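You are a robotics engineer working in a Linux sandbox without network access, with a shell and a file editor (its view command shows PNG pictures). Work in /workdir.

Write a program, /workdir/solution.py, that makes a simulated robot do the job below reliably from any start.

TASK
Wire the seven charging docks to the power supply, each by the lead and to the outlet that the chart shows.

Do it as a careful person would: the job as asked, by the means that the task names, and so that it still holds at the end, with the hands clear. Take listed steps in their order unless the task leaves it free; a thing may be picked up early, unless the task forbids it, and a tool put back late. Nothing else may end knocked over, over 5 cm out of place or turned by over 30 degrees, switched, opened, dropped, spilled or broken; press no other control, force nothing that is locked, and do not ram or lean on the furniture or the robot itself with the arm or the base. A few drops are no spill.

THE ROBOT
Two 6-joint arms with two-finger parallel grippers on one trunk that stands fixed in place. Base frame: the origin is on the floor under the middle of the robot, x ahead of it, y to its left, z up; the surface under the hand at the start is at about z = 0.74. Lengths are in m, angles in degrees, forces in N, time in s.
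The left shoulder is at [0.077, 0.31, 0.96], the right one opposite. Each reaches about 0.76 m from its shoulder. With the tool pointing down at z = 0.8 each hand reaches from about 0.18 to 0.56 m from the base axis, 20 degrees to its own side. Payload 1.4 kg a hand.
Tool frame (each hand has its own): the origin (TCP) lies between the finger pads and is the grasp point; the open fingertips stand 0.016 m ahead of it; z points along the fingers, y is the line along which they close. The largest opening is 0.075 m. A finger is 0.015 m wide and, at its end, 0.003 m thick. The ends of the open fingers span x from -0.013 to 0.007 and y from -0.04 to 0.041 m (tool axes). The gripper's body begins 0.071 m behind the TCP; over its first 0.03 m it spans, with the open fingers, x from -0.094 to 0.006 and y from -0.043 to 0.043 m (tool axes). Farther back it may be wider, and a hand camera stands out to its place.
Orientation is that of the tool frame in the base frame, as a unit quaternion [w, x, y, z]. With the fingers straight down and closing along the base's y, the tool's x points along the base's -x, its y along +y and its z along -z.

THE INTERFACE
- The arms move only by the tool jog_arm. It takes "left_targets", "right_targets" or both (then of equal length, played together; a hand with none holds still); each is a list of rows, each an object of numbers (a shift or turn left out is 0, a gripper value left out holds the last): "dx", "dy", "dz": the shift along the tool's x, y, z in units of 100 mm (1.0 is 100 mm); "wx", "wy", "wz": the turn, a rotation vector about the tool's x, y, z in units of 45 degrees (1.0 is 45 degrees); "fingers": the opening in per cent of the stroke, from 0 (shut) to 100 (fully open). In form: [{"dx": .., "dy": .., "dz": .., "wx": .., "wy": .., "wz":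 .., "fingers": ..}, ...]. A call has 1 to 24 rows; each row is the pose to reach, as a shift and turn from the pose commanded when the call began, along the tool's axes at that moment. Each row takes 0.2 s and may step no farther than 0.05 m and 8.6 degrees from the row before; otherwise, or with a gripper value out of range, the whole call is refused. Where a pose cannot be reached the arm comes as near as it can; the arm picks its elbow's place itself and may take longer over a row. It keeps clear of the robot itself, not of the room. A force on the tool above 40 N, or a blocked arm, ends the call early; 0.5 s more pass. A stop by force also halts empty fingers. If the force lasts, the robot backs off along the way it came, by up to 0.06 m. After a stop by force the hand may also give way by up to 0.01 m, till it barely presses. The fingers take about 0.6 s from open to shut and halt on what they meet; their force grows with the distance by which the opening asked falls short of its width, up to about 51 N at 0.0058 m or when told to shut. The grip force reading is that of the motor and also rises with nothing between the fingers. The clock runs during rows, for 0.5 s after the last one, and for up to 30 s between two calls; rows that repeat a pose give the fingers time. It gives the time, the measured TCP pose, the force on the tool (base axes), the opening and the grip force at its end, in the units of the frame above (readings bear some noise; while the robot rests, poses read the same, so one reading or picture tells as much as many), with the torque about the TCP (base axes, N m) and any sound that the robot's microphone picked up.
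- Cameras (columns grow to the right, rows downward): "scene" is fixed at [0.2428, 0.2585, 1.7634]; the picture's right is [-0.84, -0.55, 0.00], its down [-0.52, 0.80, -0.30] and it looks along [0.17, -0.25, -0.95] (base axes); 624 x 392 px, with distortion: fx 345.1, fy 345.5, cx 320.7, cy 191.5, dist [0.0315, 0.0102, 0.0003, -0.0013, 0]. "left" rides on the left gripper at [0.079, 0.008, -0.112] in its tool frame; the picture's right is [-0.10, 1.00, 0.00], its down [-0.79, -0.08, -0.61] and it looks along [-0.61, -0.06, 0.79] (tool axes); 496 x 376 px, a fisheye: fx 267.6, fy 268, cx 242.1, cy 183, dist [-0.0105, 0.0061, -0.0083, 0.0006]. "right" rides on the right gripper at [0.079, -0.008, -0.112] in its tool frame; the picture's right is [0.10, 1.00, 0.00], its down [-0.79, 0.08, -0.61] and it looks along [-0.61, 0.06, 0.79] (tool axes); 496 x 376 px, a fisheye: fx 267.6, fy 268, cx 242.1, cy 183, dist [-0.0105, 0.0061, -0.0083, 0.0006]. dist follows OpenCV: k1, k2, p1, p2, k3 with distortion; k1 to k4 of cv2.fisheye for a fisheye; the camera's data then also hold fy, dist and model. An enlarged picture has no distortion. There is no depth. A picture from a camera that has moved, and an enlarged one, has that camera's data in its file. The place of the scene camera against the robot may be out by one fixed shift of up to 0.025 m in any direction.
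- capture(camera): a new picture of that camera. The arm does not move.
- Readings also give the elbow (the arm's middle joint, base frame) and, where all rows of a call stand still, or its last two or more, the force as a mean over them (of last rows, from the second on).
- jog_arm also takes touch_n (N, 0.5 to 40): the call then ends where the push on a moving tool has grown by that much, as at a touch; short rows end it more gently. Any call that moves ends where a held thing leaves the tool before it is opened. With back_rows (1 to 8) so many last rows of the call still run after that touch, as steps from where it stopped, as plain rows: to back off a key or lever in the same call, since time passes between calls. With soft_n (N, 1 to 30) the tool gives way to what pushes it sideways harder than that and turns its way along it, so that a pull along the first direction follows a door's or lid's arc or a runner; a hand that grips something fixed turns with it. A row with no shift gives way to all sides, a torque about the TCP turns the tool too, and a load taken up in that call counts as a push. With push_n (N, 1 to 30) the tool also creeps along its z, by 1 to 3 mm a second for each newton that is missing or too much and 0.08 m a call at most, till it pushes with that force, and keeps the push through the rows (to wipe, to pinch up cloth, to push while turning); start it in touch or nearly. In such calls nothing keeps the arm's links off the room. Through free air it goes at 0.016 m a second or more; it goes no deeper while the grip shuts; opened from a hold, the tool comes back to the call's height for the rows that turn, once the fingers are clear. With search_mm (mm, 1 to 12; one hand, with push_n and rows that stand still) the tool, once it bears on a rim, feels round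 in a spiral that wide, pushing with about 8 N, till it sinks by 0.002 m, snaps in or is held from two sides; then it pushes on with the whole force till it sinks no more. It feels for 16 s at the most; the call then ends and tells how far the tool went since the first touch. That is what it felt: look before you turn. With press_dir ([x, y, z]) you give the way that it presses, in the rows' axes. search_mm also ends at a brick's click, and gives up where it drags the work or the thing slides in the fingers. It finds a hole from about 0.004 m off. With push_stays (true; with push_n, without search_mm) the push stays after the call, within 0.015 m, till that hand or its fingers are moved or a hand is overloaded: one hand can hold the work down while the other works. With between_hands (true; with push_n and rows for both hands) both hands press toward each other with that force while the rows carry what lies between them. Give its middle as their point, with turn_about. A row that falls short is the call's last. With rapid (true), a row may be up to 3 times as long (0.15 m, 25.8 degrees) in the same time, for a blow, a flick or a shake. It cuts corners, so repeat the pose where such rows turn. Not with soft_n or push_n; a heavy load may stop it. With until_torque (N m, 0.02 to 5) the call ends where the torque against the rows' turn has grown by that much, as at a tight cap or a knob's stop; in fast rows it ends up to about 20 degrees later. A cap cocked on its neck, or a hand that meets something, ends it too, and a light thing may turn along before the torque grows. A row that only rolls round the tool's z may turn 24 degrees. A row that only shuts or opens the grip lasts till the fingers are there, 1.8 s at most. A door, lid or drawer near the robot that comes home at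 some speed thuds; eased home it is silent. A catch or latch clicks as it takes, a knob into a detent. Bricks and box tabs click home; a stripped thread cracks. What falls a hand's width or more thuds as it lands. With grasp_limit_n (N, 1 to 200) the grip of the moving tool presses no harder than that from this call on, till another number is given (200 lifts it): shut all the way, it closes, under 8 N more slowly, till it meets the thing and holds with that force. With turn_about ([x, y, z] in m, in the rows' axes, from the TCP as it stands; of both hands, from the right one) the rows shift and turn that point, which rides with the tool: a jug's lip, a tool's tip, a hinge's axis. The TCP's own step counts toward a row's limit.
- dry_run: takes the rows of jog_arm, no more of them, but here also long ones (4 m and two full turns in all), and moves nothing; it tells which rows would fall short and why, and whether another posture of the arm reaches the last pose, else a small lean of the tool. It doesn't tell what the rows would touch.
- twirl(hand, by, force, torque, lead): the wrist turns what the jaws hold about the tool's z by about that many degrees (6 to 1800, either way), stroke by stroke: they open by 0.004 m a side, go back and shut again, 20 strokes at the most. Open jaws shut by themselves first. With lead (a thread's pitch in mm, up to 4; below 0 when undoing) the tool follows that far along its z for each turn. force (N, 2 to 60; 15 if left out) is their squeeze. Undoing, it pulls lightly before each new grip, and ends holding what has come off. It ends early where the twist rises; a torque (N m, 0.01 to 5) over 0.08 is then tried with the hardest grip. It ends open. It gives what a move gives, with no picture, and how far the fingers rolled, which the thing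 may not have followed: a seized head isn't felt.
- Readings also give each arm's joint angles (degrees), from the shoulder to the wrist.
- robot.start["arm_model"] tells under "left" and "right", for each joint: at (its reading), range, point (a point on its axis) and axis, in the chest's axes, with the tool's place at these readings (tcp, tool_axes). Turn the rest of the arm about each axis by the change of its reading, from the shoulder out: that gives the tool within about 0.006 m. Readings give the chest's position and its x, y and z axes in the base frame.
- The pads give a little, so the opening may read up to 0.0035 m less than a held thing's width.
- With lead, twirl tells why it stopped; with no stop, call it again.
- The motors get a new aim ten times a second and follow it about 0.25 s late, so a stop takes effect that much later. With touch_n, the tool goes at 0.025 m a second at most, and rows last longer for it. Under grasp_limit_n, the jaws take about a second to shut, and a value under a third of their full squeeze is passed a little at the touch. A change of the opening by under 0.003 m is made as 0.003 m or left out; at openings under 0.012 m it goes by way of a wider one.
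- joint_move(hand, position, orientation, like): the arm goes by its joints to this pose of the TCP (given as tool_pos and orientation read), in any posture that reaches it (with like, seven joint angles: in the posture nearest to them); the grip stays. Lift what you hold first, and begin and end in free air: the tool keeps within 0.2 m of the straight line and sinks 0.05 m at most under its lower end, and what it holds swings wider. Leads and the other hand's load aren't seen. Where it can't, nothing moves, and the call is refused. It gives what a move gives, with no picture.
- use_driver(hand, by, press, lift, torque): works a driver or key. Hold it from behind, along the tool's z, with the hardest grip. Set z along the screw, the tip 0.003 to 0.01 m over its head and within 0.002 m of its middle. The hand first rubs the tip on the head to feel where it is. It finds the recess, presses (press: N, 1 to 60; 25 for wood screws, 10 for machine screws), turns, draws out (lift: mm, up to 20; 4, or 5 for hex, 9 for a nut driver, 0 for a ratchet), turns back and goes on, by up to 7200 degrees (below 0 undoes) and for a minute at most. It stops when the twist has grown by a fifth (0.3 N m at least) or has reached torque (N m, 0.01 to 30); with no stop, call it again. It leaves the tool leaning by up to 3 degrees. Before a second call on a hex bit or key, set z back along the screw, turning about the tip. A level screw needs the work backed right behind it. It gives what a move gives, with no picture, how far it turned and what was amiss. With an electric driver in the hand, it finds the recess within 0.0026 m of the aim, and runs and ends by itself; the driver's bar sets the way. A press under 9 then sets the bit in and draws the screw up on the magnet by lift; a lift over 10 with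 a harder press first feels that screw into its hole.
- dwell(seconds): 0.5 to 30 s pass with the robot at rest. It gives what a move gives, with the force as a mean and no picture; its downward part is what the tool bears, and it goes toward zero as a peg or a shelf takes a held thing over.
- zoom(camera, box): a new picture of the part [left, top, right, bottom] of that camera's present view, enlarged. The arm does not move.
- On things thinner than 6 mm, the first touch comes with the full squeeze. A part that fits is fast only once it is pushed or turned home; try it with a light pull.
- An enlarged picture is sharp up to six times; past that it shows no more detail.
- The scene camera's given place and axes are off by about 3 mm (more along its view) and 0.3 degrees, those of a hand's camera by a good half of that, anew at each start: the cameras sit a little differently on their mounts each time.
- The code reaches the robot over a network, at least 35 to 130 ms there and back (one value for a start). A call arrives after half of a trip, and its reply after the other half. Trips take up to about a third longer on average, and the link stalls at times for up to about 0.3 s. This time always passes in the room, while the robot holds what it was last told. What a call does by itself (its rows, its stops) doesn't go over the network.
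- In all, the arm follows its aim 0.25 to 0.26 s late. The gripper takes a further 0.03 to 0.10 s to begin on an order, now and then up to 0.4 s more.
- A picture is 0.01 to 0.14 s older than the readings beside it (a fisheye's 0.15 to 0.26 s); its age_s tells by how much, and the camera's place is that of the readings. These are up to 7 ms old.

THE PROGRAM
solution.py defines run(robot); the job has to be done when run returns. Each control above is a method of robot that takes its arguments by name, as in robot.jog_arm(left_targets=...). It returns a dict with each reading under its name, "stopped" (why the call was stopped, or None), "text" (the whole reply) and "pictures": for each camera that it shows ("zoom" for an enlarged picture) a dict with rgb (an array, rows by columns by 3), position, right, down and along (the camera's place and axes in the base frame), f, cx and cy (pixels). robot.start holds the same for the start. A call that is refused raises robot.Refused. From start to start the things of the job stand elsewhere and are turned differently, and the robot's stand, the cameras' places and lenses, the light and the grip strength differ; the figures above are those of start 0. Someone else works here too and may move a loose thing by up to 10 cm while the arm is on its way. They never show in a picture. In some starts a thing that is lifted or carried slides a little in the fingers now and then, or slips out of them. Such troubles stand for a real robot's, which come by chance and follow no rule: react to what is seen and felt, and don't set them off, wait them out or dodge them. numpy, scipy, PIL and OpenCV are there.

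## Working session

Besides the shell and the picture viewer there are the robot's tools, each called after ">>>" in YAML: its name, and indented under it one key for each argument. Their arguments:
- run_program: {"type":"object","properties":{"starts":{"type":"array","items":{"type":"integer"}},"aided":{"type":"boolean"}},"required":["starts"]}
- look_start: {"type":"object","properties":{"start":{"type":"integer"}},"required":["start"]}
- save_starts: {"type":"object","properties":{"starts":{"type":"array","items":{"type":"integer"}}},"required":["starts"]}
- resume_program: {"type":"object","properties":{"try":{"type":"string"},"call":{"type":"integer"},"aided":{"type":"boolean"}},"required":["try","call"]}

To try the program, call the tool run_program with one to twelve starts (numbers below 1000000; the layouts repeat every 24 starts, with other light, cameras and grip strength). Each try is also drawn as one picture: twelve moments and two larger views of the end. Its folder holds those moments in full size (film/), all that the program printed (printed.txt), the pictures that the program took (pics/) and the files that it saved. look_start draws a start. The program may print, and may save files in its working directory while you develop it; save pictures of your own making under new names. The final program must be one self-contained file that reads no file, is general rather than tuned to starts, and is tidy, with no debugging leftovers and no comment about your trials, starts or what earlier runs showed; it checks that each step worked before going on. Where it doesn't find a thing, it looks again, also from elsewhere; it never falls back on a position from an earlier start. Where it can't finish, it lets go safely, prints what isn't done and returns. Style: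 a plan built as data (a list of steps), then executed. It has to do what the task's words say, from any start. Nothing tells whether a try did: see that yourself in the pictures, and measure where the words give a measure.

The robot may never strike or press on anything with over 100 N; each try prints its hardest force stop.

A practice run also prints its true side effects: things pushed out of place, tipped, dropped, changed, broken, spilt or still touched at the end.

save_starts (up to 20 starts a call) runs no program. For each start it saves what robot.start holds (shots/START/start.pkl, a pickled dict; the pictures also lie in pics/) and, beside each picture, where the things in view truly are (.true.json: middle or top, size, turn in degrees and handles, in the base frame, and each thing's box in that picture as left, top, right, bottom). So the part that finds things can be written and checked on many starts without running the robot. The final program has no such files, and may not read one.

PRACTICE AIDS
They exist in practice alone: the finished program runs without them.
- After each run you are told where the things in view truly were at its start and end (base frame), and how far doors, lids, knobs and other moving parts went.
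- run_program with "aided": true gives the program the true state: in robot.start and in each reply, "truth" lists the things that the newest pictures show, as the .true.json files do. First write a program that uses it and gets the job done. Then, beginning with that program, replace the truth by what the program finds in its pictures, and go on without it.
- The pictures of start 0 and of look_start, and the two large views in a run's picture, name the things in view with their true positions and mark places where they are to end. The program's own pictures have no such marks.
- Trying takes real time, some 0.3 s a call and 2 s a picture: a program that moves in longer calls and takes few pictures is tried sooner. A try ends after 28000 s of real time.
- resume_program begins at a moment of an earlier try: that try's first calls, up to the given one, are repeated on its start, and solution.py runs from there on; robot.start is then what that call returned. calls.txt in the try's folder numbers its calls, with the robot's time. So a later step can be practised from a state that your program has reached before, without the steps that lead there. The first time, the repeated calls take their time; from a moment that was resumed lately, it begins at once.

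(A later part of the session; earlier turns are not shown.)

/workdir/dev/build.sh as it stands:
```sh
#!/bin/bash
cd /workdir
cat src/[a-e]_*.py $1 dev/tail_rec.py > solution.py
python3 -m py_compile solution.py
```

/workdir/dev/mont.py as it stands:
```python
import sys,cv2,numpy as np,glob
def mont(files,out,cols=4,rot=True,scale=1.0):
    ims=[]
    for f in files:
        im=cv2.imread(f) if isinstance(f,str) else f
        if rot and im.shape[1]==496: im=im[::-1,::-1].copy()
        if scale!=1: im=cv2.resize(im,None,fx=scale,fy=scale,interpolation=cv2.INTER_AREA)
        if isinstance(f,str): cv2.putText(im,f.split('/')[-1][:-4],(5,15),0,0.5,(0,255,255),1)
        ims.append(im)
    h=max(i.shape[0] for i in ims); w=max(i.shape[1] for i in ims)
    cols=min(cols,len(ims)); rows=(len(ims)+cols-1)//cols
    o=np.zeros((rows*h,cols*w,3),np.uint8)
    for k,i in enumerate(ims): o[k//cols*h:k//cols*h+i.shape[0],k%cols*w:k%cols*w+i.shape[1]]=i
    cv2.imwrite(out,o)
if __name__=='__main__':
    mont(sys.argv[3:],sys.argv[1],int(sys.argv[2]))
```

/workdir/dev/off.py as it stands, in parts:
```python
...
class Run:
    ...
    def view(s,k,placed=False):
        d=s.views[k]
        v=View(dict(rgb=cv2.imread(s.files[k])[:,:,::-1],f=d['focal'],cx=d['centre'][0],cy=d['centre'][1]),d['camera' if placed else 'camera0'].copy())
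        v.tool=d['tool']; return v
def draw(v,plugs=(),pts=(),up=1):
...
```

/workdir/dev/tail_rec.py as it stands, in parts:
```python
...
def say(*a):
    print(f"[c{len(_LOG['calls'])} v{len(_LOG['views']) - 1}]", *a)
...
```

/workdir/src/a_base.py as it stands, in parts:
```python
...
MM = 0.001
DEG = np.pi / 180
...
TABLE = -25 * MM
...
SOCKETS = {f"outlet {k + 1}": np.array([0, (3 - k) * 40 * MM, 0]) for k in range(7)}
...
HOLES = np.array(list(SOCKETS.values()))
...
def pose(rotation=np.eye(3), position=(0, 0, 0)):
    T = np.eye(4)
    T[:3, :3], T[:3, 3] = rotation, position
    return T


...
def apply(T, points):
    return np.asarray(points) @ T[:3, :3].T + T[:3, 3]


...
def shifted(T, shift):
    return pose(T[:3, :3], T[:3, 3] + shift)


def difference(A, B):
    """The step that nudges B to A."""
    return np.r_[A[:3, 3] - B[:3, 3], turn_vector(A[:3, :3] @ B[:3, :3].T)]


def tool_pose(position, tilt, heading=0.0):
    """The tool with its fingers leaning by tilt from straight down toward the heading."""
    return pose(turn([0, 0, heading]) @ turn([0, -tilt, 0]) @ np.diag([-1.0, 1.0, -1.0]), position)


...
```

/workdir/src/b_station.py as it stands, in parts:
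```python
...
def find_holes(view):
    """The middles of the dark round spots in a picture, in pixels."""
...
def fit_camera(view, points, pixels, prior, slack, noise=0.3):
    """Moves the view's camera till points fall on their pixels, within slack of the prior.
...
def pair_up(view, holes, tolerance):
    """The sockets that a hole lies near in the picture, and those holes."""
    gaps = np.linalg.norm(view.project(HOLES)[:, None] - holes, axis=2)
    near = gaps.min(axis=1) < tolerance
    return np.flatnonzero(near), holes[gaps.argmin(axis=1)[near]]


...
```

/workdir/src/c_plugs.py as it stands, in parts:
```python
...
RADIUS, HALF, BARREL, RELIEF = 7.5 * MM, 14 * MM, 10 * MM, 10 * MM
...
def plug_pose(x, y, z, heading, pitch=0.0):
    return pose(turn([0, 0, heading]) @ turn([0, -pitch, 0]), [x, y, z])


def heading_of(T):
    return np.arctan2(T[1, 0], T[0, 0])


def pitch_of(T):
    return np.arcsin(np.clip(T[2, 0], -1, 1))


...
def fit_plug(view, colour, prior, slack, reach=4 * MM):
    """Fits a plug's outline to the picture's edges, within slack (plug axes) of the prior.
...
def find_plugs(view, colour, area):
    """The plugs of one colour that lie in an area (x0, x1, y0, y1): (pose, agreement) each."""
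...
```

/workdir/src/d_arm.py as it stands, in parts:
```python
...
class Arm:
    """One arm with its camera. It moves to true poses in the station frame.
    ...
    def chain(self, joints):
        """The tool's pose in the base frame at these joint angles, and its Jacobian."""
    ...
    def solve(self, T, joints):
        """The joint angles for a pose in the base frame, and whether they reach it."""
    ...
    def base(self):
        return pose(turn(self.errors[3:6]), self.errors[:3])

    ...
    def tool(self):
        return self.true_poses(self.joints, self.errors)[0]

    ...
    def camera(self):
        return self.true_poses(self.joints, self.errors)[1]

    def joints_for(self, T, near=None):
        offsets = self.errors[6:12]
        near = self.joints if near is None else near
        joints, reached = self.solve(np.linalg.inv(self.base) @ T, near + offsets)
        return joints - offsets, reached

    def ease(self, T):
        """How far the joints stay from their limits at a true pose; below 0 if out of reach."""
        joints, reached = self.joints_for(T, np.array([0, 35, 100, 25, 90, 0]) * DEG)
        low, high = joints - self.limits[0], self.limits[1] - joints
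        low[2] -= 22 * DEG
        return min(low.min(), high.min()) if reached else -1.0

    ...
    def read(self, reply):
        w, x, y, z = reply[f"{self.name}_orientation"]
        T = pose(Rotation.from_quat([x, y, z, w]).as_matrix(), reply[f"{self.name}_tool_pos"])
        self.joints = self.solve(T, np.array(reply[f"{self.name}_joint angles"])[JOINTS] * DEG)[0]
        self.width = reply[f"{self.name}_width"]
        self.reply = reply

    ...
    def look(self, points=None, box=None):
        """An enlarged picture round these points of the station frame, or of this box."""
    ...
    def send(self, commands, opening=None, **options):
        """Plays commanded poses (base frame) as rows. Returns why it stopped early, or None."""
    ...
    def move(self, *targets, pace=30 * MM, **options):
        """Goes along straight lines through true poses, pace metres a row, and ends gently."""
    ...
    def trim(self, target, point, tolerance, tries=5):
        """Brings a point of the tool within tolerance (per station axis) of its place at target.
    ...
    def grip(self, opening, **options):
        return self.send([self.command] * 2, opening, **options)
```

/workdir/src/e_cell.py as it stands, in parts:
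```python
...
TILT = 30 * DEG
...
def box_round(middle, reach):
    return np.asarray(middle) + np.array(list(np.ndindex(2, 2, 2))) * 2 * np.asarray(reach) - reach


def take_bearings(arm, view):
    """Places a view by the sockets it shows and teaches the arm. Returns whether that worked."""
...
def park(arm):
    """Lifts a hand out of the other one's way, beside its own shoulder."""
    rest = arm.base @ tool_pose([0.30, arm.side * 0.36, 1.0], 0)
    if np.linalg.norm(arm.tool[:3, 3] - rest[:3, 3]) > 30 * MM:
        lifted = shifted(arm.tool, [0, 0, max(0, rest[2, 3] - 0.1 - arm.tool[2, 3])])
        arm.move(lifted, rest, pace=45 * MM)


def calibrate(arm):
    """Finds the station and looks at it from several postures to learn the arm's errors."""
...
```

View /workdir/v/a.png

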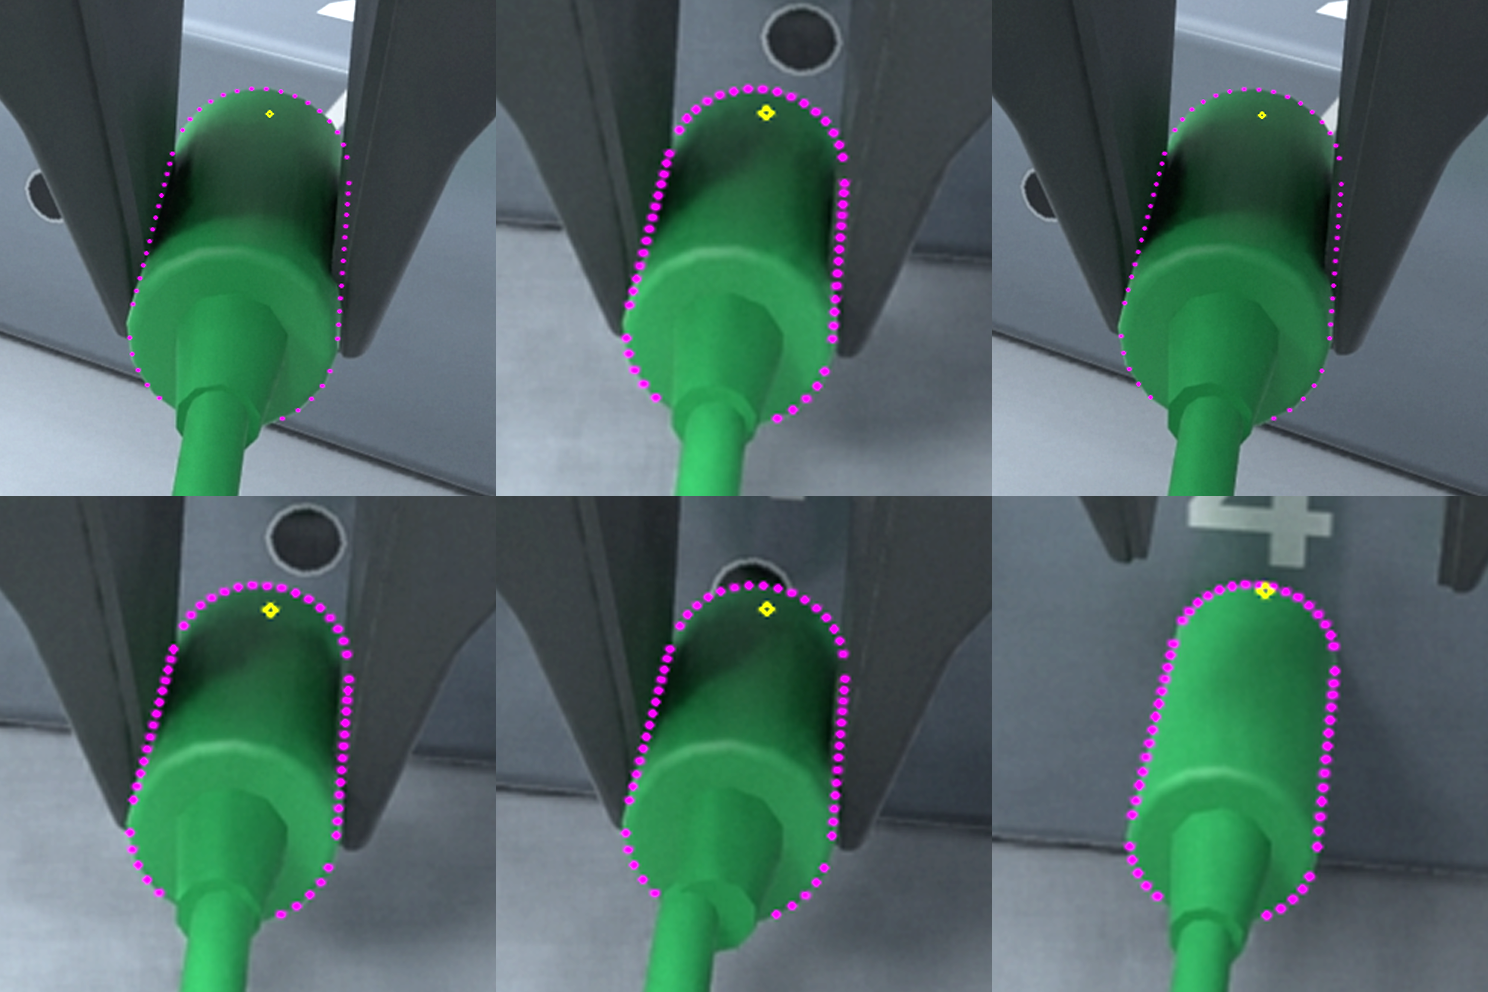

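```bash
cd /workdir && cat > dev/exp3.py <<'EOF'


SC=np.r_[[1000]*3,[57.3]*3]
KP=np.array([80,80,80,10,10,10.])
def held_prior():
    return np.linalg.inv(tool_pose([0,0,0],TILT))@pose(position=[0.005,0,-0.0102])
def point_jacobian(arm,q,point):
    T,J=arm.chain(q+arm.errors[6:12]); B=arm.base[:3,:3]
    lin=J[:3]+np.cross(J[3:].T,T[:3,:3]@point).T
    return np.vstack([B@lin,B@J[3:]])
def run(robot):
    R, L = Arm(robot,'right'), Arm(robot,'left')
    park(L); calibrate(R); arm=R
    arm.move(tool_pose([-0.16,0,0.13],15*DEG))
    v=arm.look(box_round([-0.08,0,TABLE],[0.08,0.13,0]))
    P=find_plugs(v,'green',(-0.25,0,-0.3,0.3)); say([(p[:3,3]*1000,heading_of(p)/DEG,a) for p,a in P])
    plug=P[0][0]; sock='outlet 4'
    for dx,tilt in ((0.075,-10),(0.0,0),(-0.05,10)):
        arm.move(tool_pose(plug[:3,3]+[dx,0,0.09],tilt*DEG))
        v=arm.look(box_round(plug[:3,3],[0.03,0.03,0.0]))
        p,a=fit_plug(v,'green',plug,np.r_[10 * MM, 10 * MM, 2.5 * MM, 1e-6, 6 * DEG, 20 * DEG],8*MM); say('top',p[:3,3]*1000,heading_of(p)/DEG,pitch_of(p)/DEG,a)
    def grasp(plug): return tool_pose(np.r_[(plug[:3,3]-0.005*plug[:3,0])[:2],TABLE+0.0172],TILT,heading_of(plug))
    G=grasp(plug)
    arm.move(shifted(G,[0,0,0.08]),shifted(G,[0,0,0.03]),opening=0.026)
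    v=arm.look(box_round(plug[:3,3],[0.03,0.035,0.02]))
    plug,a=fit_plug(v,'green',plug,np.r_[10 * MM, 10 * MM, 2.5 * MM, 1e-6, 6 * DEG, 20 * DEG],8*MM); say('close',plug[:3,3]*1000,heading_of(plug)/DEG,pitch_of(plug)/DEG,a)
    G=grasp(plug)
    arm.move(shifted(G,[0,0,-0.002]),pace=0.008,free=False); say('down',difference(arm.tool,G)*SC,arm.reply['right_wrist_force'])
    arm.grip(0); say('grip',arm.width,arm.reply['right_finger_force'],arm.reply['stopped'])
    arm.move(shifted(arm.tool,[0,0,0.06]),pace=0.015)
    v=arm.look(box_round((arm.tool@held_prior())[:3,3],[0.02,0.02,0.015]))
    p,a=fit_plug(v,'green',arm.tool@held_prior(),np.r_[5*MM,2*MM,1*MM,1e-6,8*DEG,3*DEG])
    H=np.linalg.inv(arm.tool)@p; say('held',difference(tool_pose([0,0,0],TILT)@H,np.eye(4))*SC,a,arm.width)
    S=SOCKETS[sock]
    def at(gap,y=0,z=0): return pose(position=S-[HALF+BARREL+gap,-y,-z])@np.linalg.inv(H)
    tip=apply(H,[HALF+BARREL,0,0])
    def err(): return (apply(arm.tool,tip)-S)*1000, difference(arm.tool@H,np.eye(4))[3:]/DEG
    arm.move(shifted(at(0.04),[0,0,0.04]),at(0.035),at(0.012),pace=0.02); say('pre',err())
    v=arm.look(box_round(S,[0.01,0.06,0.04])); c0=v.camera; ok=take_bearings(arm,v); say('bear',ok,difference(v.camera,c0)*SC)
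    def report(tag):
        e=arm.solve(arm.command,arm.joints)[0]-arm.joints
        say(tag,*err(),'e',e/DEG,'read',arm.reply['right_wrist_force'],arm.reply.get('heard',''),arm.reply['stopped'] or '')
    def shot():
        v=arm.look(box_round(S-[0.01,0,0],[0.02,0.05,0.03])); c0=v.camera
        holes=find_holes(v); which,px=pair_up(v,holes,16) if len(holes) else ([],[])
        if len(which): fit_camera(v,HOLES[which],px,c0,np.r_[[1.5 * MM] * 3, [0.4 * DEG] * 3])
        p=v.camera@np.linalg.inv(c0)@arm.tool@H
        p2,a=fit_plug(v,'green',p,np.r_[1*MM,1*MM,1*MM,1e-6,2*DEG,2*DEG])
        say('   seen',which,(apply(p,[HALF+BARREL,0,0])-S)*1000,(apply(p2,[HALF+BARREL,0,0])-S)*1000,round(a,2))
    def push(F,depth,y,z,rows=2,**kw):
        q,_=arm.joints_for(at(-depth,y,z)); J=point_jacobian(arm,q,tip)
        way=np.sign(np.linalg.solve(J,[1,0,0,0,0,0]))*np.sign(F)
        aim=q+J.T@[F,0,0,0,0,0]/KP+way*0.5*arm.friction[0]*[0,1,1,1,0,0]
        arm.send([arm.chain(aim)[0]]*rows,**kw); report(f'  F {F}')
    for y,z in ((0,0),(1.5,0),(-1.5,0),(0,1.5),(0,-1.5),(2.5,0),(-2.5,0),(0,2.5),(0,-2.5),(3.5,0),(-3.5,0),(0,3.5),(0,-3.5)):
        print('-----',y,z); y*=MM; z*=MM
        arm.move(at(0.02,y,z),at(0.003,y,z),pace=0.005)
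        arm.trim(at(0.003,y,z),tip,np.array([2,.5,.5])*MM); report('near'); shot()
        arm.move(at(-0.004,y,z),pace=0.002,free=False); report('poke'); shot()
        push(3,0.004,y,z); shot()
        push(-3,-0.002,y,z) if err()[0][0]>2.5 else None
        arm.move(at(0.012,y,z),pace=0.004,free=False); report('back')
    arm.move(at(0.02),at(0.003),pace=0.005)
    arm.trim(at(0.003),tip,np.array([2,.5,.5])*MM); report('near'); shot()
    arm.move(at(-0.004),pace=0.002,free=False); report('poke'); shot()
    for F in (6,10,13,15,15,16,17,18,19,20,21):
        push(F,np.clip(err()[0][0]*MM+1*MM,0,10*MM),0,0); shot()
        if 'heard' in arm.reply: break
    arm.send([arm.chain(arm.joints)[0]]*2); report('relaxed'); shot()
    for F in (-4,-8,-12,-15):
        push(F,0.010,0,0); shot()
        if err()[0][0]<0: break
    arm.send([arm.chain(arm.joints)[0]]*2); report('relaxed'); shot()
    arm.grip(0.022); report('open')
    arm.move(shifted(arm.tool,[-0.01,0,0.03]),pace=0.008)
    arm.move(tool_pose([0.0,0,0.09],0*DEG))
    v=arm.look(box_round(S,[0.03,0.05,0.0])); take_bearings(arm,v)
    p,a=fit_plug(v,'green',pose(position=S-[HALF,0,0]),np.r_[5*MM,1*MM,1*MM,1e-6,4*DEG,3*DEG]); say('after',(apply(p,[HALF+BARREL,0,0])-S)*1000,a)
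EOF
dev/build.sh dev/exp3.py
```

```text
(no output)
```

>>> run_program:
  starts: [16]

```text
start 16: the program crashed; ended at 26 s after 19 calls; force stops 0; side effects: none; picture: runs/010_start16/film.png
truly, at the start (base frame, m): red lead middle [0.399, 0.104, 0.744]; red plug middle [0.505, 0.149, 0.747], turned 102.0 degrees; red plug middle [0.515, 0.104, 0.747], turned 102.0 degrees; blue lead middle [0.274, 0.101, 0.743]; blue plug middle [0.39, 0.087, 0.747], turned 72.0 degrees; blue plug middle [0.376, 0.045, 0.747], turned 74.0 degrees; yellow lead middle [0.327, 0.012, 0.743]; yellow plug middle [0.443, 0.027, 0.747], turned 88.0 degrees; yellow plug middle [0.44, -0.018, 0.747], turned 86.0 degrees; green lead middle [0.313, -0.165, 0.743]; green plug middle [0.41, -0.1, 0.747], turned 113.0 degrees; green plug middle [0.428, -0.142, 0.747], turned 113.0 degrees; white lead middle [0.267, -0.24, 0.743]; white plug middle [0.373, -0.189, 0.747], turned 105.0 degrees; white plug middle [0.384, -0.233, 0.747], turned 105.0 degrees; orange lead middle [0.265, -0.334, 0.743]
truly, at the end (base frame, m): red lead middle [0.399, 0.104, 0.744]; red plug middle [0.505, 0.149, 0.747], turned 102.0 degrees; red plug middle [0.515, 0.104, 0.747], turned 102.0 degrees; blue lead middle [0.274, 0.101, 0.743]; blue plug middle [0.39, 0.087, 0.747], turned 72.0 degrees; blue plug middle [0.376, 0.045, 0.747], turned 74.0 degrees; yellow lead middle [0.327, 0.012, 0.743]; yellow plug middle [0.443, 0.027, 0.747], turned 88.0 degrees; yellow plug middle [0.44, -0.018, 0.747], turned 86.0 degrees; green lead middle [0.313, -0.165, 0.743]; green plug middle [0.41, -0.1, 0.747], turned 113.0 degrees; green plug middle [0.428, -0.142, 0.747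], turned 113.0 degrees; white lead middle [0.267, -0.24, 0.743]; white plug middle [0.373, -0.189, 0.747], turned 105.0 degrees; white plug middle [0.384, -0.233, 0.747], turned 105.0 degrees; orange lead middle [0.265, -0.334, 0.743]
[c19 v8] [(array([-71.  , -23.56, -19.11]), np.float64(22.660536812609262), np.float64(1.0)), (array([-88.84,  19.19, -19.12]), np.float64(22.76853401803327), np.float64(1.0))]
real time 28 in calls 23
Traceback (most recent call last):
  File "solution.py", line 811, in run
    _run(_Rec(robot))
    ~~~~^^^^^^^^^^^^^
  File "solution.py", line 718, in run
    arm.move(tool_pose(plug[:3,3]+[dx,0,0.09],tilt*DEG))
    ~~~~~~~~^^^^^^^^^^^^^^^^^^^^^^^^^^^^^^^^^^^^^^^^^^^^
  File "solution.py", line 609, in move
    raise Trouble(f"the {self.name} arm does not reach there")
<run_path>.Trouble: the right arm does not reach there
```

```bash
cd /workdir && python3 - <<'EOF'
s=open('dev/exp3.py').read()
s=s.replace("""    for dx,tilt in ((0.075,-10),(0.0,0),(-0.05,10)):
""","""    for dx,tilt in ((0.06,2),(0.04,5),(0.0,5),(-0.05,10)):
        if arm.ease(tool_pose(plug[:3,3]+[dx,0,0.09],tilt*DEG))<0: say('no',dx); continue
""").replace("arm.move(tool_pose([0.0,0,0.09],0*DEG))","arm.move(tool_pose([-0.02,0,0.09],10*DEG))")
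open('dev/exp3.py','w').write(s)
EOF
dev/build.sh dev/exp3.py
```

```text
(no output)
```

>>> run_program:
  starts: [16]

```text
start 16: the program ran to its end; ended at 216 s after 200 calls; force stops 0; side effects: none; picture: runs/011_start16/film.png
truly, at the start (base frame, m): red lead middle [0.399, 0.104, 0.744]; red plug middle [0.505, 0.149, 0.747], turned 102.0 degrees; red plug middle [0.515, 0.104, 0.747], turned 102.0 degrees; blue lead middle [0.274, 0.101, 0.743]; blue plug middle [0.39, 0.087, 0.747], turned 72.0 degrees; blue plug middle [0.376, 0.045, 0.747], turned 74.0 degrees; yellow lead middle [0.327, 0.012, 0.743]; yellow plug middle [0.443, 0.027, 0.747], turned 88.0 degrees; yellow plug middle [0.44, -0.018, 0.747], turned 86.0 degrees; green lead middle [0.313, -0.165, 0.743]; green plug middle [0.41, -0.1, 0.747], turned 113.0 degrees; green plug middle [0.428, -0.142, 0.747], turned 113.0 degrees; white lead middle [0.267, -0.24, 0.743]; white plug middle [0.373, -0.189, 0.747], turned 105.0 degrees; white plug middle [0.384, -0.233, 0.747], turned 105.0 degrees; orange lead middle [0.265, -0.334, 0.743]
truly, at the end (base frame, m): red lead middle [0.399, 0.104, 0.744]; red plug middle [0.505, 0.149, 0.747], turned 102.0 degrees; red plug middle [0.515, 0.104, 0.747], turned 102.0 degrees; blue lead middle [0.274, 0.101, 0.743]; blue plug middle [0.39, 0.087, 0.747], turned 72.0 degrees; blue plug middle [0.376, 0.045, 0.747], turned 74.0 degrees; yellow lead middle [0.327, 0.012, 0.743]; yellow plug middle [0.443, 0.027, 0.747], turned 88.0 degrees; yellow plug middle [0.44, -0.018, 0.747], turned 86.0 degrees; green lead middle [0.319, -0.099, 0.743]; green plug middle [0.44, -0.081, 0.748], turned 89.0 degrees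; green plug middle [0.427, -0.13, 0.747], turned 91.0 degrees; white lead middle [0.267, -0.24, 0.743]; white plug middle [0.373, -0.188, 0.747], turned 105.0 degrees; white plug middle [0.384, -0.233, 0.747], turned 105.0 degrees; orange lead middle [0.265, -0.334, 0.743]
  -0.72] e [ -2.02  -1.09  -5.11 -18.7    5.79  -0.57] read [-23.9, -4.6, 0.1]  
[c176 v62]    seen [] [12.78 -1.46  2.44] [13.01 -1.47  2.57] 0.48
[c177 v62]   F 17 [13.45 -1.21  2.34] [ 0.15 -1.14 -0.72] e [ -2.14  -1.19  -5.38 -19.82   6.14  -0.54] read [-26.1, -3.9, 0.2]  
[c178 v63]    seen [] [13.34 -1.39  2.8 ] [13.55 -1.34  3.07] 0.48
[c179 v63]   F 18 [13.75 -1.2   2.44] [ 0.15 -1.14 -0.72] e [ -2.26  -1.35  -5.55 -21.12   6.54  -0.53] read [-27.6, -4.1, 0.0]  
[c180 v64]    seen [] [13.69 -1.42  2.9 ] [13.95 -1.47  2.99] 0.48
[c181 v64]   F 19 [14.38 -1.44  2.4 ] [ 0.18 -1.25 -0.83] e [ -2.35  -1.51  -5.8  -22.23   6.89  -0.59] read [-27.4, -3.9, -0.3]  
[c182 v65]    seen [] [14.05 -1.36  3.12] [14.26 -1.25  3.35] 0.48
[c183 v65]   F 20 [ 9.93 -0.9   1.06] [ 0.05 -0.42 -0.39] e [0. 0. 0. 0. 0. 0.] read [-2.1, -0.4, 0.8]  stopped in row 2 (right hand): the arm was blocked (hand on something outside); the commanded pose is now the measured one
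[c184 v66]    seen [4] [ 8.12  0.11 -0.38] [ 8.32 -0.04 -0.22] 0.48
[c185 v66]   F 21 [ 9.63 -0.89  0.85] [ 0.11 -0.41 -0.62] e [0. 0. 0. 0. 0. 0.] read [-2.3, 0.2, 0.8]  stopped in row 6 (right hand): the arm was blocked (hand on something outside); the commanded pose is now the measured one
[c186 v67]    seen [4] [ 8.14  0.06 -0.44] [ 8.35  0.11 -0.22] 0.46
[c187 v67] relaxed [ 8.69 -0.55  0.33] [ 0.08 -0.19 -0.51] e [-0.02 -0.14  0.08 -0.02  0.04 -0.05] read [-2.2, -0.3, -0.2]  
[c188 v68]    seen [4] [ 7.92  0.13 -0.35] [ 8.15  0.02 -0.2 ] 0.46
[c189 v68]   F -4 [ 6.31  1.32 -0.36] [ 0.21  0.18 -0.12] e [ 0.23  0.25  0.87  4.93 -1.54 -0.46] read [0.5, 0.4, -0.8]  
[c190 v69]    seen [4] [6.16 0.53 0.38] [6.39 0.49 0.51] 0.44
[c191 v69]   F -8 [ 3.61  1.52 -1.38] [-0.08  0.76  0.03] e [ 0.59  0.7   2.01  9.21 -3.13 -0.44] read [3.6, -0.9, 0.0]  
[c192 v70]    seen [4] [4.19 0.97 1.13] [4.46 0.81 1.27] 0.46
[c193 v70]   F -12 [-44.62  -7.69 -19.67] [-2.6  10.58  1.74] e [ 0.36  1.29  1.38  5.91 -2.28 -0.22] read [1.5, -0.6, 5.0]  
[c194 v71]    seen [] [-45.65  -8.03 -19.27] [-45.34  -7.96 -18.76] 0.61
[c195 v71] relaxed [-42.84  -9.03 -18.85] [-2.62 10.33  1.39] e [ 0.19 -0.09  0.17  0.27 -0.26 -0.11] read [-1.1, -0.3, 0.7]  
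[c196 v72]    seen [3] [-43.29  -8.9  -19.1 ] [-42.93  -8.82 -18.58] 0.63
[c197 v72] open [-42.64  -9.23 -18.74] [-2.62 10.33  1.39] e [ 0.22 -0.09  0.2   0.24 -0.25 -0.07] read [-1.4, -0.9, -0.8]  
[c200 v73] after [ 8.98  0.   -0.03] 0.018518518518518517
real time 379 in calls 358
```

```bash
cd /workdir && cut -c1-150 runs/011_start16/printed.txt | sed 's/ e \[.*read/ read/' | head -150
```

```text
[c19 v8] [(array([-72.15, -23.57, -19.  ]), np.float64(22.755980972167), np.float64(1.0)), (array([-89.81,  19.19, -19.17]), np.float64(22.78225743475
[c21 v9] top [-68.32 -22.07 -15.61] 22.69730722443778 -3.662546491165661 0.8518518518518519
[c23 v10] top [-72.59 -17.28 -17.03] 22.678597977678447 -0.12375657338227272 0.42592592592592593
[c25 v11] top [-65.42 -20.25 -15.85] 22.850544005386404 1.9837988001424407 0.8518518518518519
[c27 v12] top [-67.09 -22.2  -17.15] 23.70910141740359 4.2801250874190595 1.0
[c29 v13] close [-65.56 -21.86 -17.34] 22.51050680470272 2.353456736414362 1.0
[c30 v13] down [ 2.13  2.76  1.83  0.2  -0.44  0.26] [-6.8, -2.3, 4.9]
[c31 v13] grip 0.0134 59.7 None
[c33 v14] held [  0.81  -0.95 -10.19   0.    -0.37  -0.7 ] 0.6851851851851852 0.0134
[c34 v14] pre (array([-12.35,   2.58,   1.28]), array([0.28, 0.18, 0.47]))
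[c35 v15] bear True [ 0.55  0.87 -0.91  0.12  0.17  0.2 ]
----- 0 0
[c37 v15] near [-4.64  0.4  -0.11] [ 0.09 -0.18  0.33] read [3.2, 1.3, 0.6]  
[c38 v16]    seen [2 4] [-3.05 -0.32 -0.  ] [-2.79 -0.36  0.58] 0.74
[c39 v16] poke [ 2.32 -0.79 -0.22] [ 0.06  0.65 -0.04] read [-7.1, -2.9, 1.9]  
[c40 v17]    seen [2 4] [ 2.56  0.1  -0.71] [ 2.84  0.19 -0.2 ] 0.67
[c41 v17]   F 3 [ 3.37 -0.43  0.34] [ 0.1   0.31 -0.15] read [-4.2, -1.9, -0.1]  
[c42 v18]    seen [2 4] [ 2.97  0.13 -0.72] [ 3.27  0.03 -0.15] 0.65
[c43 v18]   F -3 [-19.74  -6.83 -12.3 ] [-1.57  3.92  0.54] read [3.7, 0.8, -1.4]  
[c44 v18] back [-12.4   -1.31  -0.78] [-0.07 -0.03  0.04] read [5.7, 2.8, -2.4]  
----- 1.5 0
[c47 v18] near [-4.45  1.59  0.44] [0.96 1.14 0.56] read [0.6, 0.5, -0.2]  
[c48 v19]    seen [2 4] [-3.26  1.62 -0.22] [-2.96  1.57  0.32] 0.72
[c49 v19] poke [ 1.97  1.65 -0.13] [-0.1   0.18  0.15] read [-8.4, -4.0, 3.2]  
[c50 v20]    seen [2 4] [ 2.74  0.11 -0.77] [ 3.    0.04 -0.3 ] 0.61
[c51 v20]   F 3 [ 3.5  -0.26  0.75] [-0.01  0.06 -0.18] read [-8.0, -4.1, -0.3]  
[c52 v21]    seen [2 4] [ 3.1   0.08 -0.61] [ 3.32  0.02 -0.08] 0.56
[c53 v21]   F -3 [-22.5   -8.03 -14.56] [-1.33  4.28  0.49] read [5.2, 1.7, -2.2]  
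[c54 v21] back [-12.93  -0.97  -1.7 ] [-0.24  0.19  0.23] read [5.2, 2.0, -2.9]  
----- -1.5 0
[c58 v21] near [-4.85 -1.46 -0.37] [-0.46  0.07  0.17] read [0.3, -0.6, 0.3]  
[c59 v22]    seen [2 4] [-3.64 -1.98 -1.15] [-3.38 -2.02 -0.55] 0.74
[c60 v22] poke [ 2.36 -0.91 -0.31] [0.   0.42 0.18] read [-6.3, -1.9, 1.8]  
[c61 v23]    seen [2 4] [ 2.52  0.04 -0.68] [ 2.78 -0.05 -0.07] 0.63
[c62 v23]   F 3 [ 3.6  -0.78  0.5 ] [-0.07  0.17  0.04] read [-2.8, 0.4, -0.4]  
[c63 v24]    seen [2 4] [ 2.96  0.11 -0.67] [ 3.24  0.18 -0.04] 0.67
[c64 v24]   F -3 [-21.66  -8.24 -13.68] [-1.71  4.05  0.62] read [2.8, 0.3, -1.9]  
[c65 v24] back [-13.51  -4.1   -2.37] [-0.15  0.19 -0.1 ] read [5.3, 2.5, -2.0]  
----- 0 1.5
[c66 v24] near [-2.45  0.02  1.93] [ 0.04 -0.04  0.07] read [-6.9, -2.4, 1.2]  
[c67 v25]    seen [2 4] [-1.99  0.75  1.78] [-1.71  0.8   2.29] 0.69
[c68 v25] poke [ 1.08 -1.5  -1.93] [-0.41  1.   -0.06] read [-5.6, -1.2, 0.8]  
[c69 v26]    seen [4] [ 0.5  -0.79 -2.16] [ 0.82 -0.75 -1.65] 0.63
[c70 v26]   F 3 [ 3.25 -0.82  0.21] [-0.24  0.53 -0.25] read [-3.4, 0.9, 2.7]  
[c71 v27]    seen [4] [ 2.31  0.01 -0.87] [ 2.64  0.15 -0.3 ] 0.69
[c72 v27]   F -3 [-20.98  -7.31 -13.7 ] [-1.32  4.17  0.49] read [4.8, 2.2, -2.6]  
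[c73 v27] back [-12.4   -1.89  -0.49] [-0.15 -0.03 -0.1 ] read [5.1, 2.4, -2.1]  
----- 0 -1.5
[c74 v27] near [-2.84  0.32 -1.9 ] [0.15 0.07 0.1 ] read [-5.9, -1.5, 1.3]  
[c75 v28]    seen [2 4] [-2.35  1.14 -2.12] [-2.08  1.13 -1.49] 0.69
[c76 v28] poke [ 2.44 -0.91 -0.19] [-0.33  0.53  0.08] read [-8.0, -2.5, 2.8]  
[c77 v29]    seen [4] [ 1.88  0.18 -0.44] [2.18 0.26 0.14] 0.67
[c78 v29]   F 3 [ 3.59 -0.98  0.53] [-0.27  0.28 -0.13] read [-4.4, -1.0, 0.9]  
[c79 v30]    seen [2 4] [ 2.54  0.11 -0.43] [2.85 0.05 0.11] 0.63
[c80 v30]   F -3 [-19.59  -5.77 -13.33] [-1.35  3.59  0.6 ] read [5.0, 0.7, -1.5]  
[c81 v30] back [-11.97  -2.48  -4.33] [ 0.1  -0.03 -0.15] read [4.4, 2.8, -2.9]  
----- 2.5 0
[c82 v30] near [-3.09  2.5   0.  ] [0.04 0.19 0.07] read [-6.8, -2.6, 1.4]  
[c83 v31]    seen [2 4] [-2.67  3.4  -0.02] [-2.34  3.41  0.55] 0.72
[c84 v31] poke [ 2.76  1.88 -0.29] [-0.18  0.29  0.01] read [-6.8, -1.9, 1.4]  
[c85 v32]    seen [2 4] [ 2.65  2.81 -0.81] [ 2.92  2.76 -0.27] 0.65
[c86 v32]   F 3 [3.8  1.72 0.22] [-0.26  0.07 -0.13] read [-5.9, -0.9, 0.6]  
[c87 v33]    seen [2 4] [ 2.68  2.68 -0.76] [ 2.94  2.63 -0.2 ] 0.63
[c88 v33]   F -3 [-21.32  -5.45 -14.29] [-1.58  4.29  0.53] read [2.9, -0.5, -2.7]  
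[c89 v33] back [-12.72   0.27  -2.56] [-0.26  0.09 -0.14] read [6.4, 1.0, -2.5]  
----- -2.5 0
[c94 v33] near [-4.44 -2.84  0.26] [0.58 0.65 0.22] read [0.5, -1.4, 0.5]  
[c95 v34]    seen [2 4] [-4.24 -2.47 -0.48] [-3.93 -2.41  0.07] 0.7
[c96 v34] poke [ 3.4  -3.03 -0.53] [ 0.09  0.31 -0.15] read [-6.8, -2.3, 1.4]  
[c97 v35]    seen [2 4] [ 3.09 -1.53 -0.86] [ 3.32 -1.61 -0.36] 0.61
[c98 v35]   F 3 [ 3.79 -0.69  0.25] [0.4  0.17 0.05] read [-5.6, -1.4, 0.9]  
[c99 v36]    seen [4] [ 3.07 -1.42 -0.61] [ 3.32 -1.5  -0.1 ] 0.61
[c100 v36]   F -3 [-20.35  -8.8  -12.54] [-1.32  4.05  0.49] read [3.9, 1.5, -1.9]  
[c101 v36] back [-12.89  -4.56  -1.9 ] [-0.04  0.07 -0.07] read [6.5, 2.2, -1.8]  
----- 0 2.5
[c102 v36] near [-1.66 -0.08  2.08] [0.04 0.07 0.07] read [-6.3, -2.3, 1.5]  
[c103 v37]    seen [4] [-1.95  0.45  1.61] [-1.66  0.44  2.24] 0.7
[c104 v37] poke [ 2.83 -1.18  1.96] [-0.07 -0.19  0.04] read [-5.8, -1.8, 1.9]  
[c105 v38]    seen [2 4] [ 2.86 -0.38  1.57] [ 3.12 -0.53  2.18] 0.63
[c106 v38]   F 3 [ 3.75 -1.35  2.52] [-0.01 -0.3  -0.18] read [-8.0, -1.5, 0.7]  
[c107 v39]    seen [4] [ 2.94 -0.53  1.61] [ 3.25 -0.6   2.17] 0.67
[c108 v39]   F -3 [-19.67  -6.68  -9.41] [-1.32  3.92  0.49] read [3.9, 1.2, -1.5]  
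[c109 v39] back [-12.65  -2.74   0.46] [-0.04  0.3  -0.07] read [5.4, 1.1, -2.1]  
----- 0 -2.5
[c113 v39] near [-4.05 -0.35 -2.47] [-0.07  0.18  0.04] read [-2.4, -0.4, 0.5]  
[c114 v40]    seen [2 4] [-4.6  -0.54 -3.62] [-4.31 -0.51 -3.09] 0.7
[c115 v40] poke [ 2.48 -0.54 -0.46] [-0.25  0.28  0.23] read [-7.9, -1.7, 4.8]  
[c116 v41]    seen [4] [ 2.24  0.21 -0.54] [2.53 0.01 0.05] 0.61
[c117 v41]   F 3 [ 4.13 -0.55  0.31] [-0.15 -0.05 -0.1 ] read [-3.3, -0.9, 1.1]  
[c118 v42]    seen [2 4] [ 2.93  0.25 -0.44] [3.22 0.07 0.17] 0.61
[c119 v42]   F -3 [-19.4   -7.12 -12.56] [-1.24  3.7   0.63] read [3.8, 1.3, -1.2]  
[c120 v42] back [-12.69  -1.4   -4.73] [-0.29  0.08 -0.02] read [5.6, 2.5, -2.5]  
----- 3.5 0
[c121 v42] near [-3.05  3.34  0.25] [ 0.03 -0.16 -0.29] read [-5.9, -3.2, 1.0]  
[c122 v43]    seen [4] [-3.43  4.43  0.31] [-3.15  4.4   0.99] 0.7
[c123 v43] poke [ 2.46  3.43 -0.55] [-0.15  0.19 -0.1 ] read [-7.3, -2.4, 2.0]  
[c124 v44]    seen [2 4] [ 1.04  4.52 -0.27] [1.35 4.43 0.3 ] 0.63
[c125 v44]   F 3 [ 3.38  3.3  -0.09] [-0.12  0.07 -0.21] read [-6.8, -1.9, 0.8]  
[c126 v45]    seen [4] [ 2.55  4.19 -1.13] [ 2.82  4.07 -0.5 ] 0.67
[c127 v45]   F -3 [-21.17  -3.23 -15.12] [-1.32  3.96  0.49] read [4.2, 1.0, -1.7]  
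[c128 v45] back [-13.35   1.09  -2.34] [-0.34  0.2  -0.28] read [4.9, 1.9, -1.7]  
----- -3.5 0
[c131 v45] near [-4.98 -3.32  0.29] [ 0.18  0.29 -0.01] read [0.6, 0.5, 0.0]  
[c132 v46]    seen [2 4] [-4.22 -3.5  -0.29] [-3.94 -3.53  0.37] 0.72
[c133 v46] poke [ 2.82 -4.76 -0.53] [-0.16  0.27 -0.1 ] read [-6.0, -3.2, 1.1]  
[c134 v47]    seen [2 4] [ 2.49 -3.73 -0.77] [ 2.8  -3.82 -0.14] 0.63
[c135 v47]   F 3 [ 3.33 -4.66  0.04] [-0.02  0.16 -0.18] read [-5.2, -1.0, 0.7]  
[c136 v48]    seen [2 4] [ 2.03 -3.81 -0.65] [ 2.34 -3.77 -0.08] 0.65
[c137 v48]   F -3 [-21.36 -11.55 -14.13] [-1.44  4.27  0.46] read [3.7, 0.6, -2.4]  
[c138 v48] back [-12.19  -4.8   -2.05] [-0.21  0.18  0.12] read [6.1, 2.4, -2.8]  
----- 0 3.5
[c140 v48] near [-2.67  0.38  3.7 ] [ 0.07 -0.04 -0.04] read [-1.4, 0.0, -1.4]  
[c141 v49]    seen [4] [-3.35  1.47  3.67] [-3.06  1.51  4.34] 0.7
[c142 v49] poke [ 2.54 -0.23  2.06] [-0.11  0.42  0.15] read [-6.7, -2.2, 1.0]  
[c143 v50]    seen [4] [2.09 0.63 2.32] [2.35 0.53 3.01] 0.65
[c144 v50]   F 3 [ 3.56 -0.26  2.73] [-0.08  0.28  0.04] read [-6.8, -1.6, -0.6]  
[c145 v51]    seen [4] [2.57 0.59 1.99] [2.84 0.54 2.62] 0.7
[c146 v51]   F -3 [-21.94  -7.37 -12.06] [-1.69  4.39  0.5 ] read [4.9, 2.1, -3.0]  
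[c147 v51] back [-13.05  -0.71   1.81] [-0.26  0.09 -0.14] read [6.0, 2.1, -2.2]  
----- 0 -3.5
[c150 v51] near [-4.63 -0.09 -3.39] [-0.84  0.07 -0.18] read [-1.2, -0.2, -0.5]  
[c151 v52]    seen [4] [-4.96  0.3  -3.12] [-4.7   0.32 -2.55] 0.67
[c152 v52] poke [ 3.    0.02 -2.56] [-0.36  0.28  0.2 ] read [-6.0, -1.4, 3.3]  
[c153 v53]    seen [4] [ 2.46  0.75 -2.75] [ 2.73  0.84 -2.11] 0.57
[c154 v53]   F 3 [ 3.7  -0.11 -1.95] [-0.33  0.28  0.09] read [-5.3, -2.2, 1.6]  
[c155 v54]    seen [4] [ 2.96  0.74 -2.98] [ 3.23  0.72 -2.42] 0.59
[c156 v54]   F -3 [-20.71  -7.42 -17.07] [-1.6   3.92  0.65] read [3.9, 1.2, -1.8]  
[c157 v54] back [-12.39  -0.94  -5.  ] [-0.07  0.08  0.04] read [6.2, 3.0, -3.4]  
[c161 v54] near [-4.47 -0.48 -0.49] [0.8  0.77 0.28] read [-1.3, -0.9, -0.1]  
[c162 v55]    seen [4] [-5.23  0.12 -1.2 ] [-4.94  0.17 -0.62] 0.7
[c163 v55] poke [ 1.07  0.22 -0.98] [-0.22  0.9   0.11] read [-5.6, -3.6, 1.4]  
[c164 v56]    seen [4] [-0.01 -0.59 -1.72] [ 0.3  -0.58 -1.18] 0.67
[c165 v56]   F 6 [ 5.01 -0.82  0.91] [-0.09  0.17 -0.32] read [-6.3, -0.2, -1.5]  
[c166 v57]    seen [4] [ 3.95 -0.09 -0.63] [ 4.21 -0.06  0.05] 0.65
[c167 v57]   F 10 [ 7.19 -1.22  1.67] [ 0.05 -0.3  -0.4 ] read [-10.6, -0.7, -1.2]  
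[c168 v58]    seen [4] [ 5.65 -0.26 -0.85] [ 5.95 -0.3  -0.3 ] 0.52
[c169 v58]   F 13 [10.89 -1.41  1.75] [ 0.2  -0.78 -0.47] read [-19.5, -3.4, -0.3]  
[c170 v59]    seen [4] [ 8.85 -0.37 -1.31] [ 9.11 -0.28 -1.08] 0.46
[c171 v59]   F 15 [12.21 -1.14  1.82] [ 0.23 -0.89 -0.58] read [-22.5, -4.5, 0.2]  
[c172 v60]    seen [] [11.79 -1.14  2.56] [12.04 -1.3   2.75] 0.46
[c173 v60]   F 15 [12.51 -1.14  1.82] [ 0.23 -0.89 -0.58] read [-23.1, -3.9, 0.8]  
[c174 v61]    seen [] [12.01 -1.16  2.59] [12.27 -1.19  2.68] 0.46
[c175 v61]   F 16 [12.93 -1.21  1.97] [ 0.15 -1.   -0.72] read [-23.9, -4.6, 0.1]  
[c176 v62]    seen [] [12.78 -1.46  2.44] [13.01 -1.47  2.57] 0.48
[c177 v62]   F 17 [13.45 -1.21  2.34] [ 0.15 -1.14 -0.72] read [-26.1, -3.9, 0.2]  
[c178 v63]    seen [] [13.34 -1.39  2.8 ] [13.55 -1.34  3.07] 0.48
[c179 v63]   F 18 [13.75 -1.2   2.44] [ 0.15 -1.14 -0.72] read [-27.6, -4.1, 0.0]  
[c180 v64]    seen [] [13.69 -1.42  2.9 ] [13.95 -1.47  2.99] 0.48
[c181 v64]   F 19 [14.38 -1.44  2.4 ] [ 0.18 -1.25 -0.83] read [-27.4, -3.9, -0.3]  
[c182 v65]    seen [] [14.05 -1.36  3.12] [14.26 -1.25  3.35] 0.48
```

```bash
cd /workdir && cat > dev/t10.py <<'EOF'
exec(open('/workdir/dev/off.py').read())
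r=Run('011'); ims=[]
plug=plug_pose(-0.067,-0.022,-0.0175,22.7*DEG)
for k in (9,10,11,12):
    v=r.view(k)
    p,a=fit_plug(v,'green',plug,np.r_[10 * MM, 10 * MM, 2.5 * MM, 1e-6, 6 * DEG, 20 * DEG],8*MM)
    print(k,v.focal,p[:3,3]*1000,a,(v.camera[:3,3]-p[:3,3])*1000)
    ims.append(draw(v,[p]))
for k in (65,67): ims.append(draw(r.view(k)))
mont(ims,'v/a.png',3)
EOF
python3 dev/t10.py; python3 -c "
import json;t=json.load(open('shots/16/pics/000_scene.true.json'));print([x for x in (t if isinstance(t,list) else t['things'])][:3])" 
```

```text
9 1152.5 [-68.48 -22.14 -14.74] 0.8703703703703703 [-28.54 -11.02 201.1 ]
10 1241.9 [-65.08 -14.05 -14.48] 0.8333333333333334 [-58.74 -17.68 189.47]
11 1434.5 [-65.97 -20.34 -14.92] 0.8888888888888888 [-92.78  -9.59 190.23]
12 1578.1 [-67.48 -22.22 -16.66] 1.0 [-152.03   -8.55  186.75]
[{'name': 'red lead', 'centre': [0.399, 0.104, 0.744], 'corners': [[0.328, 0.113, 0.747], [0.336, 0.067, 0.743], [0.494, 0.099, 0.747], [0.484, 0.145, 0.747]], 'top_z': 0.747, 'box': [249, 310, 376, 348]}, {'name': 'red plug', 'centre': [0.505, 0.149, 0.747], 'size': [0.015, 0.015, 0.048], 'yaw': 102.0, 'tilt': 90, 'foot_top_z': [0.74, 0.755], 'box': [213, 334, 250, 347]}, {'name': 'red plug', 'centre': [0.515, 0.104, 0.747], 'size': [0.015, 0.015, 0.048], 'yaw': 102.0, 'tilt': 90, 'foot_top_z': [0.74, 0.755], 'box': [218, 311, 252, 323]}]
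```

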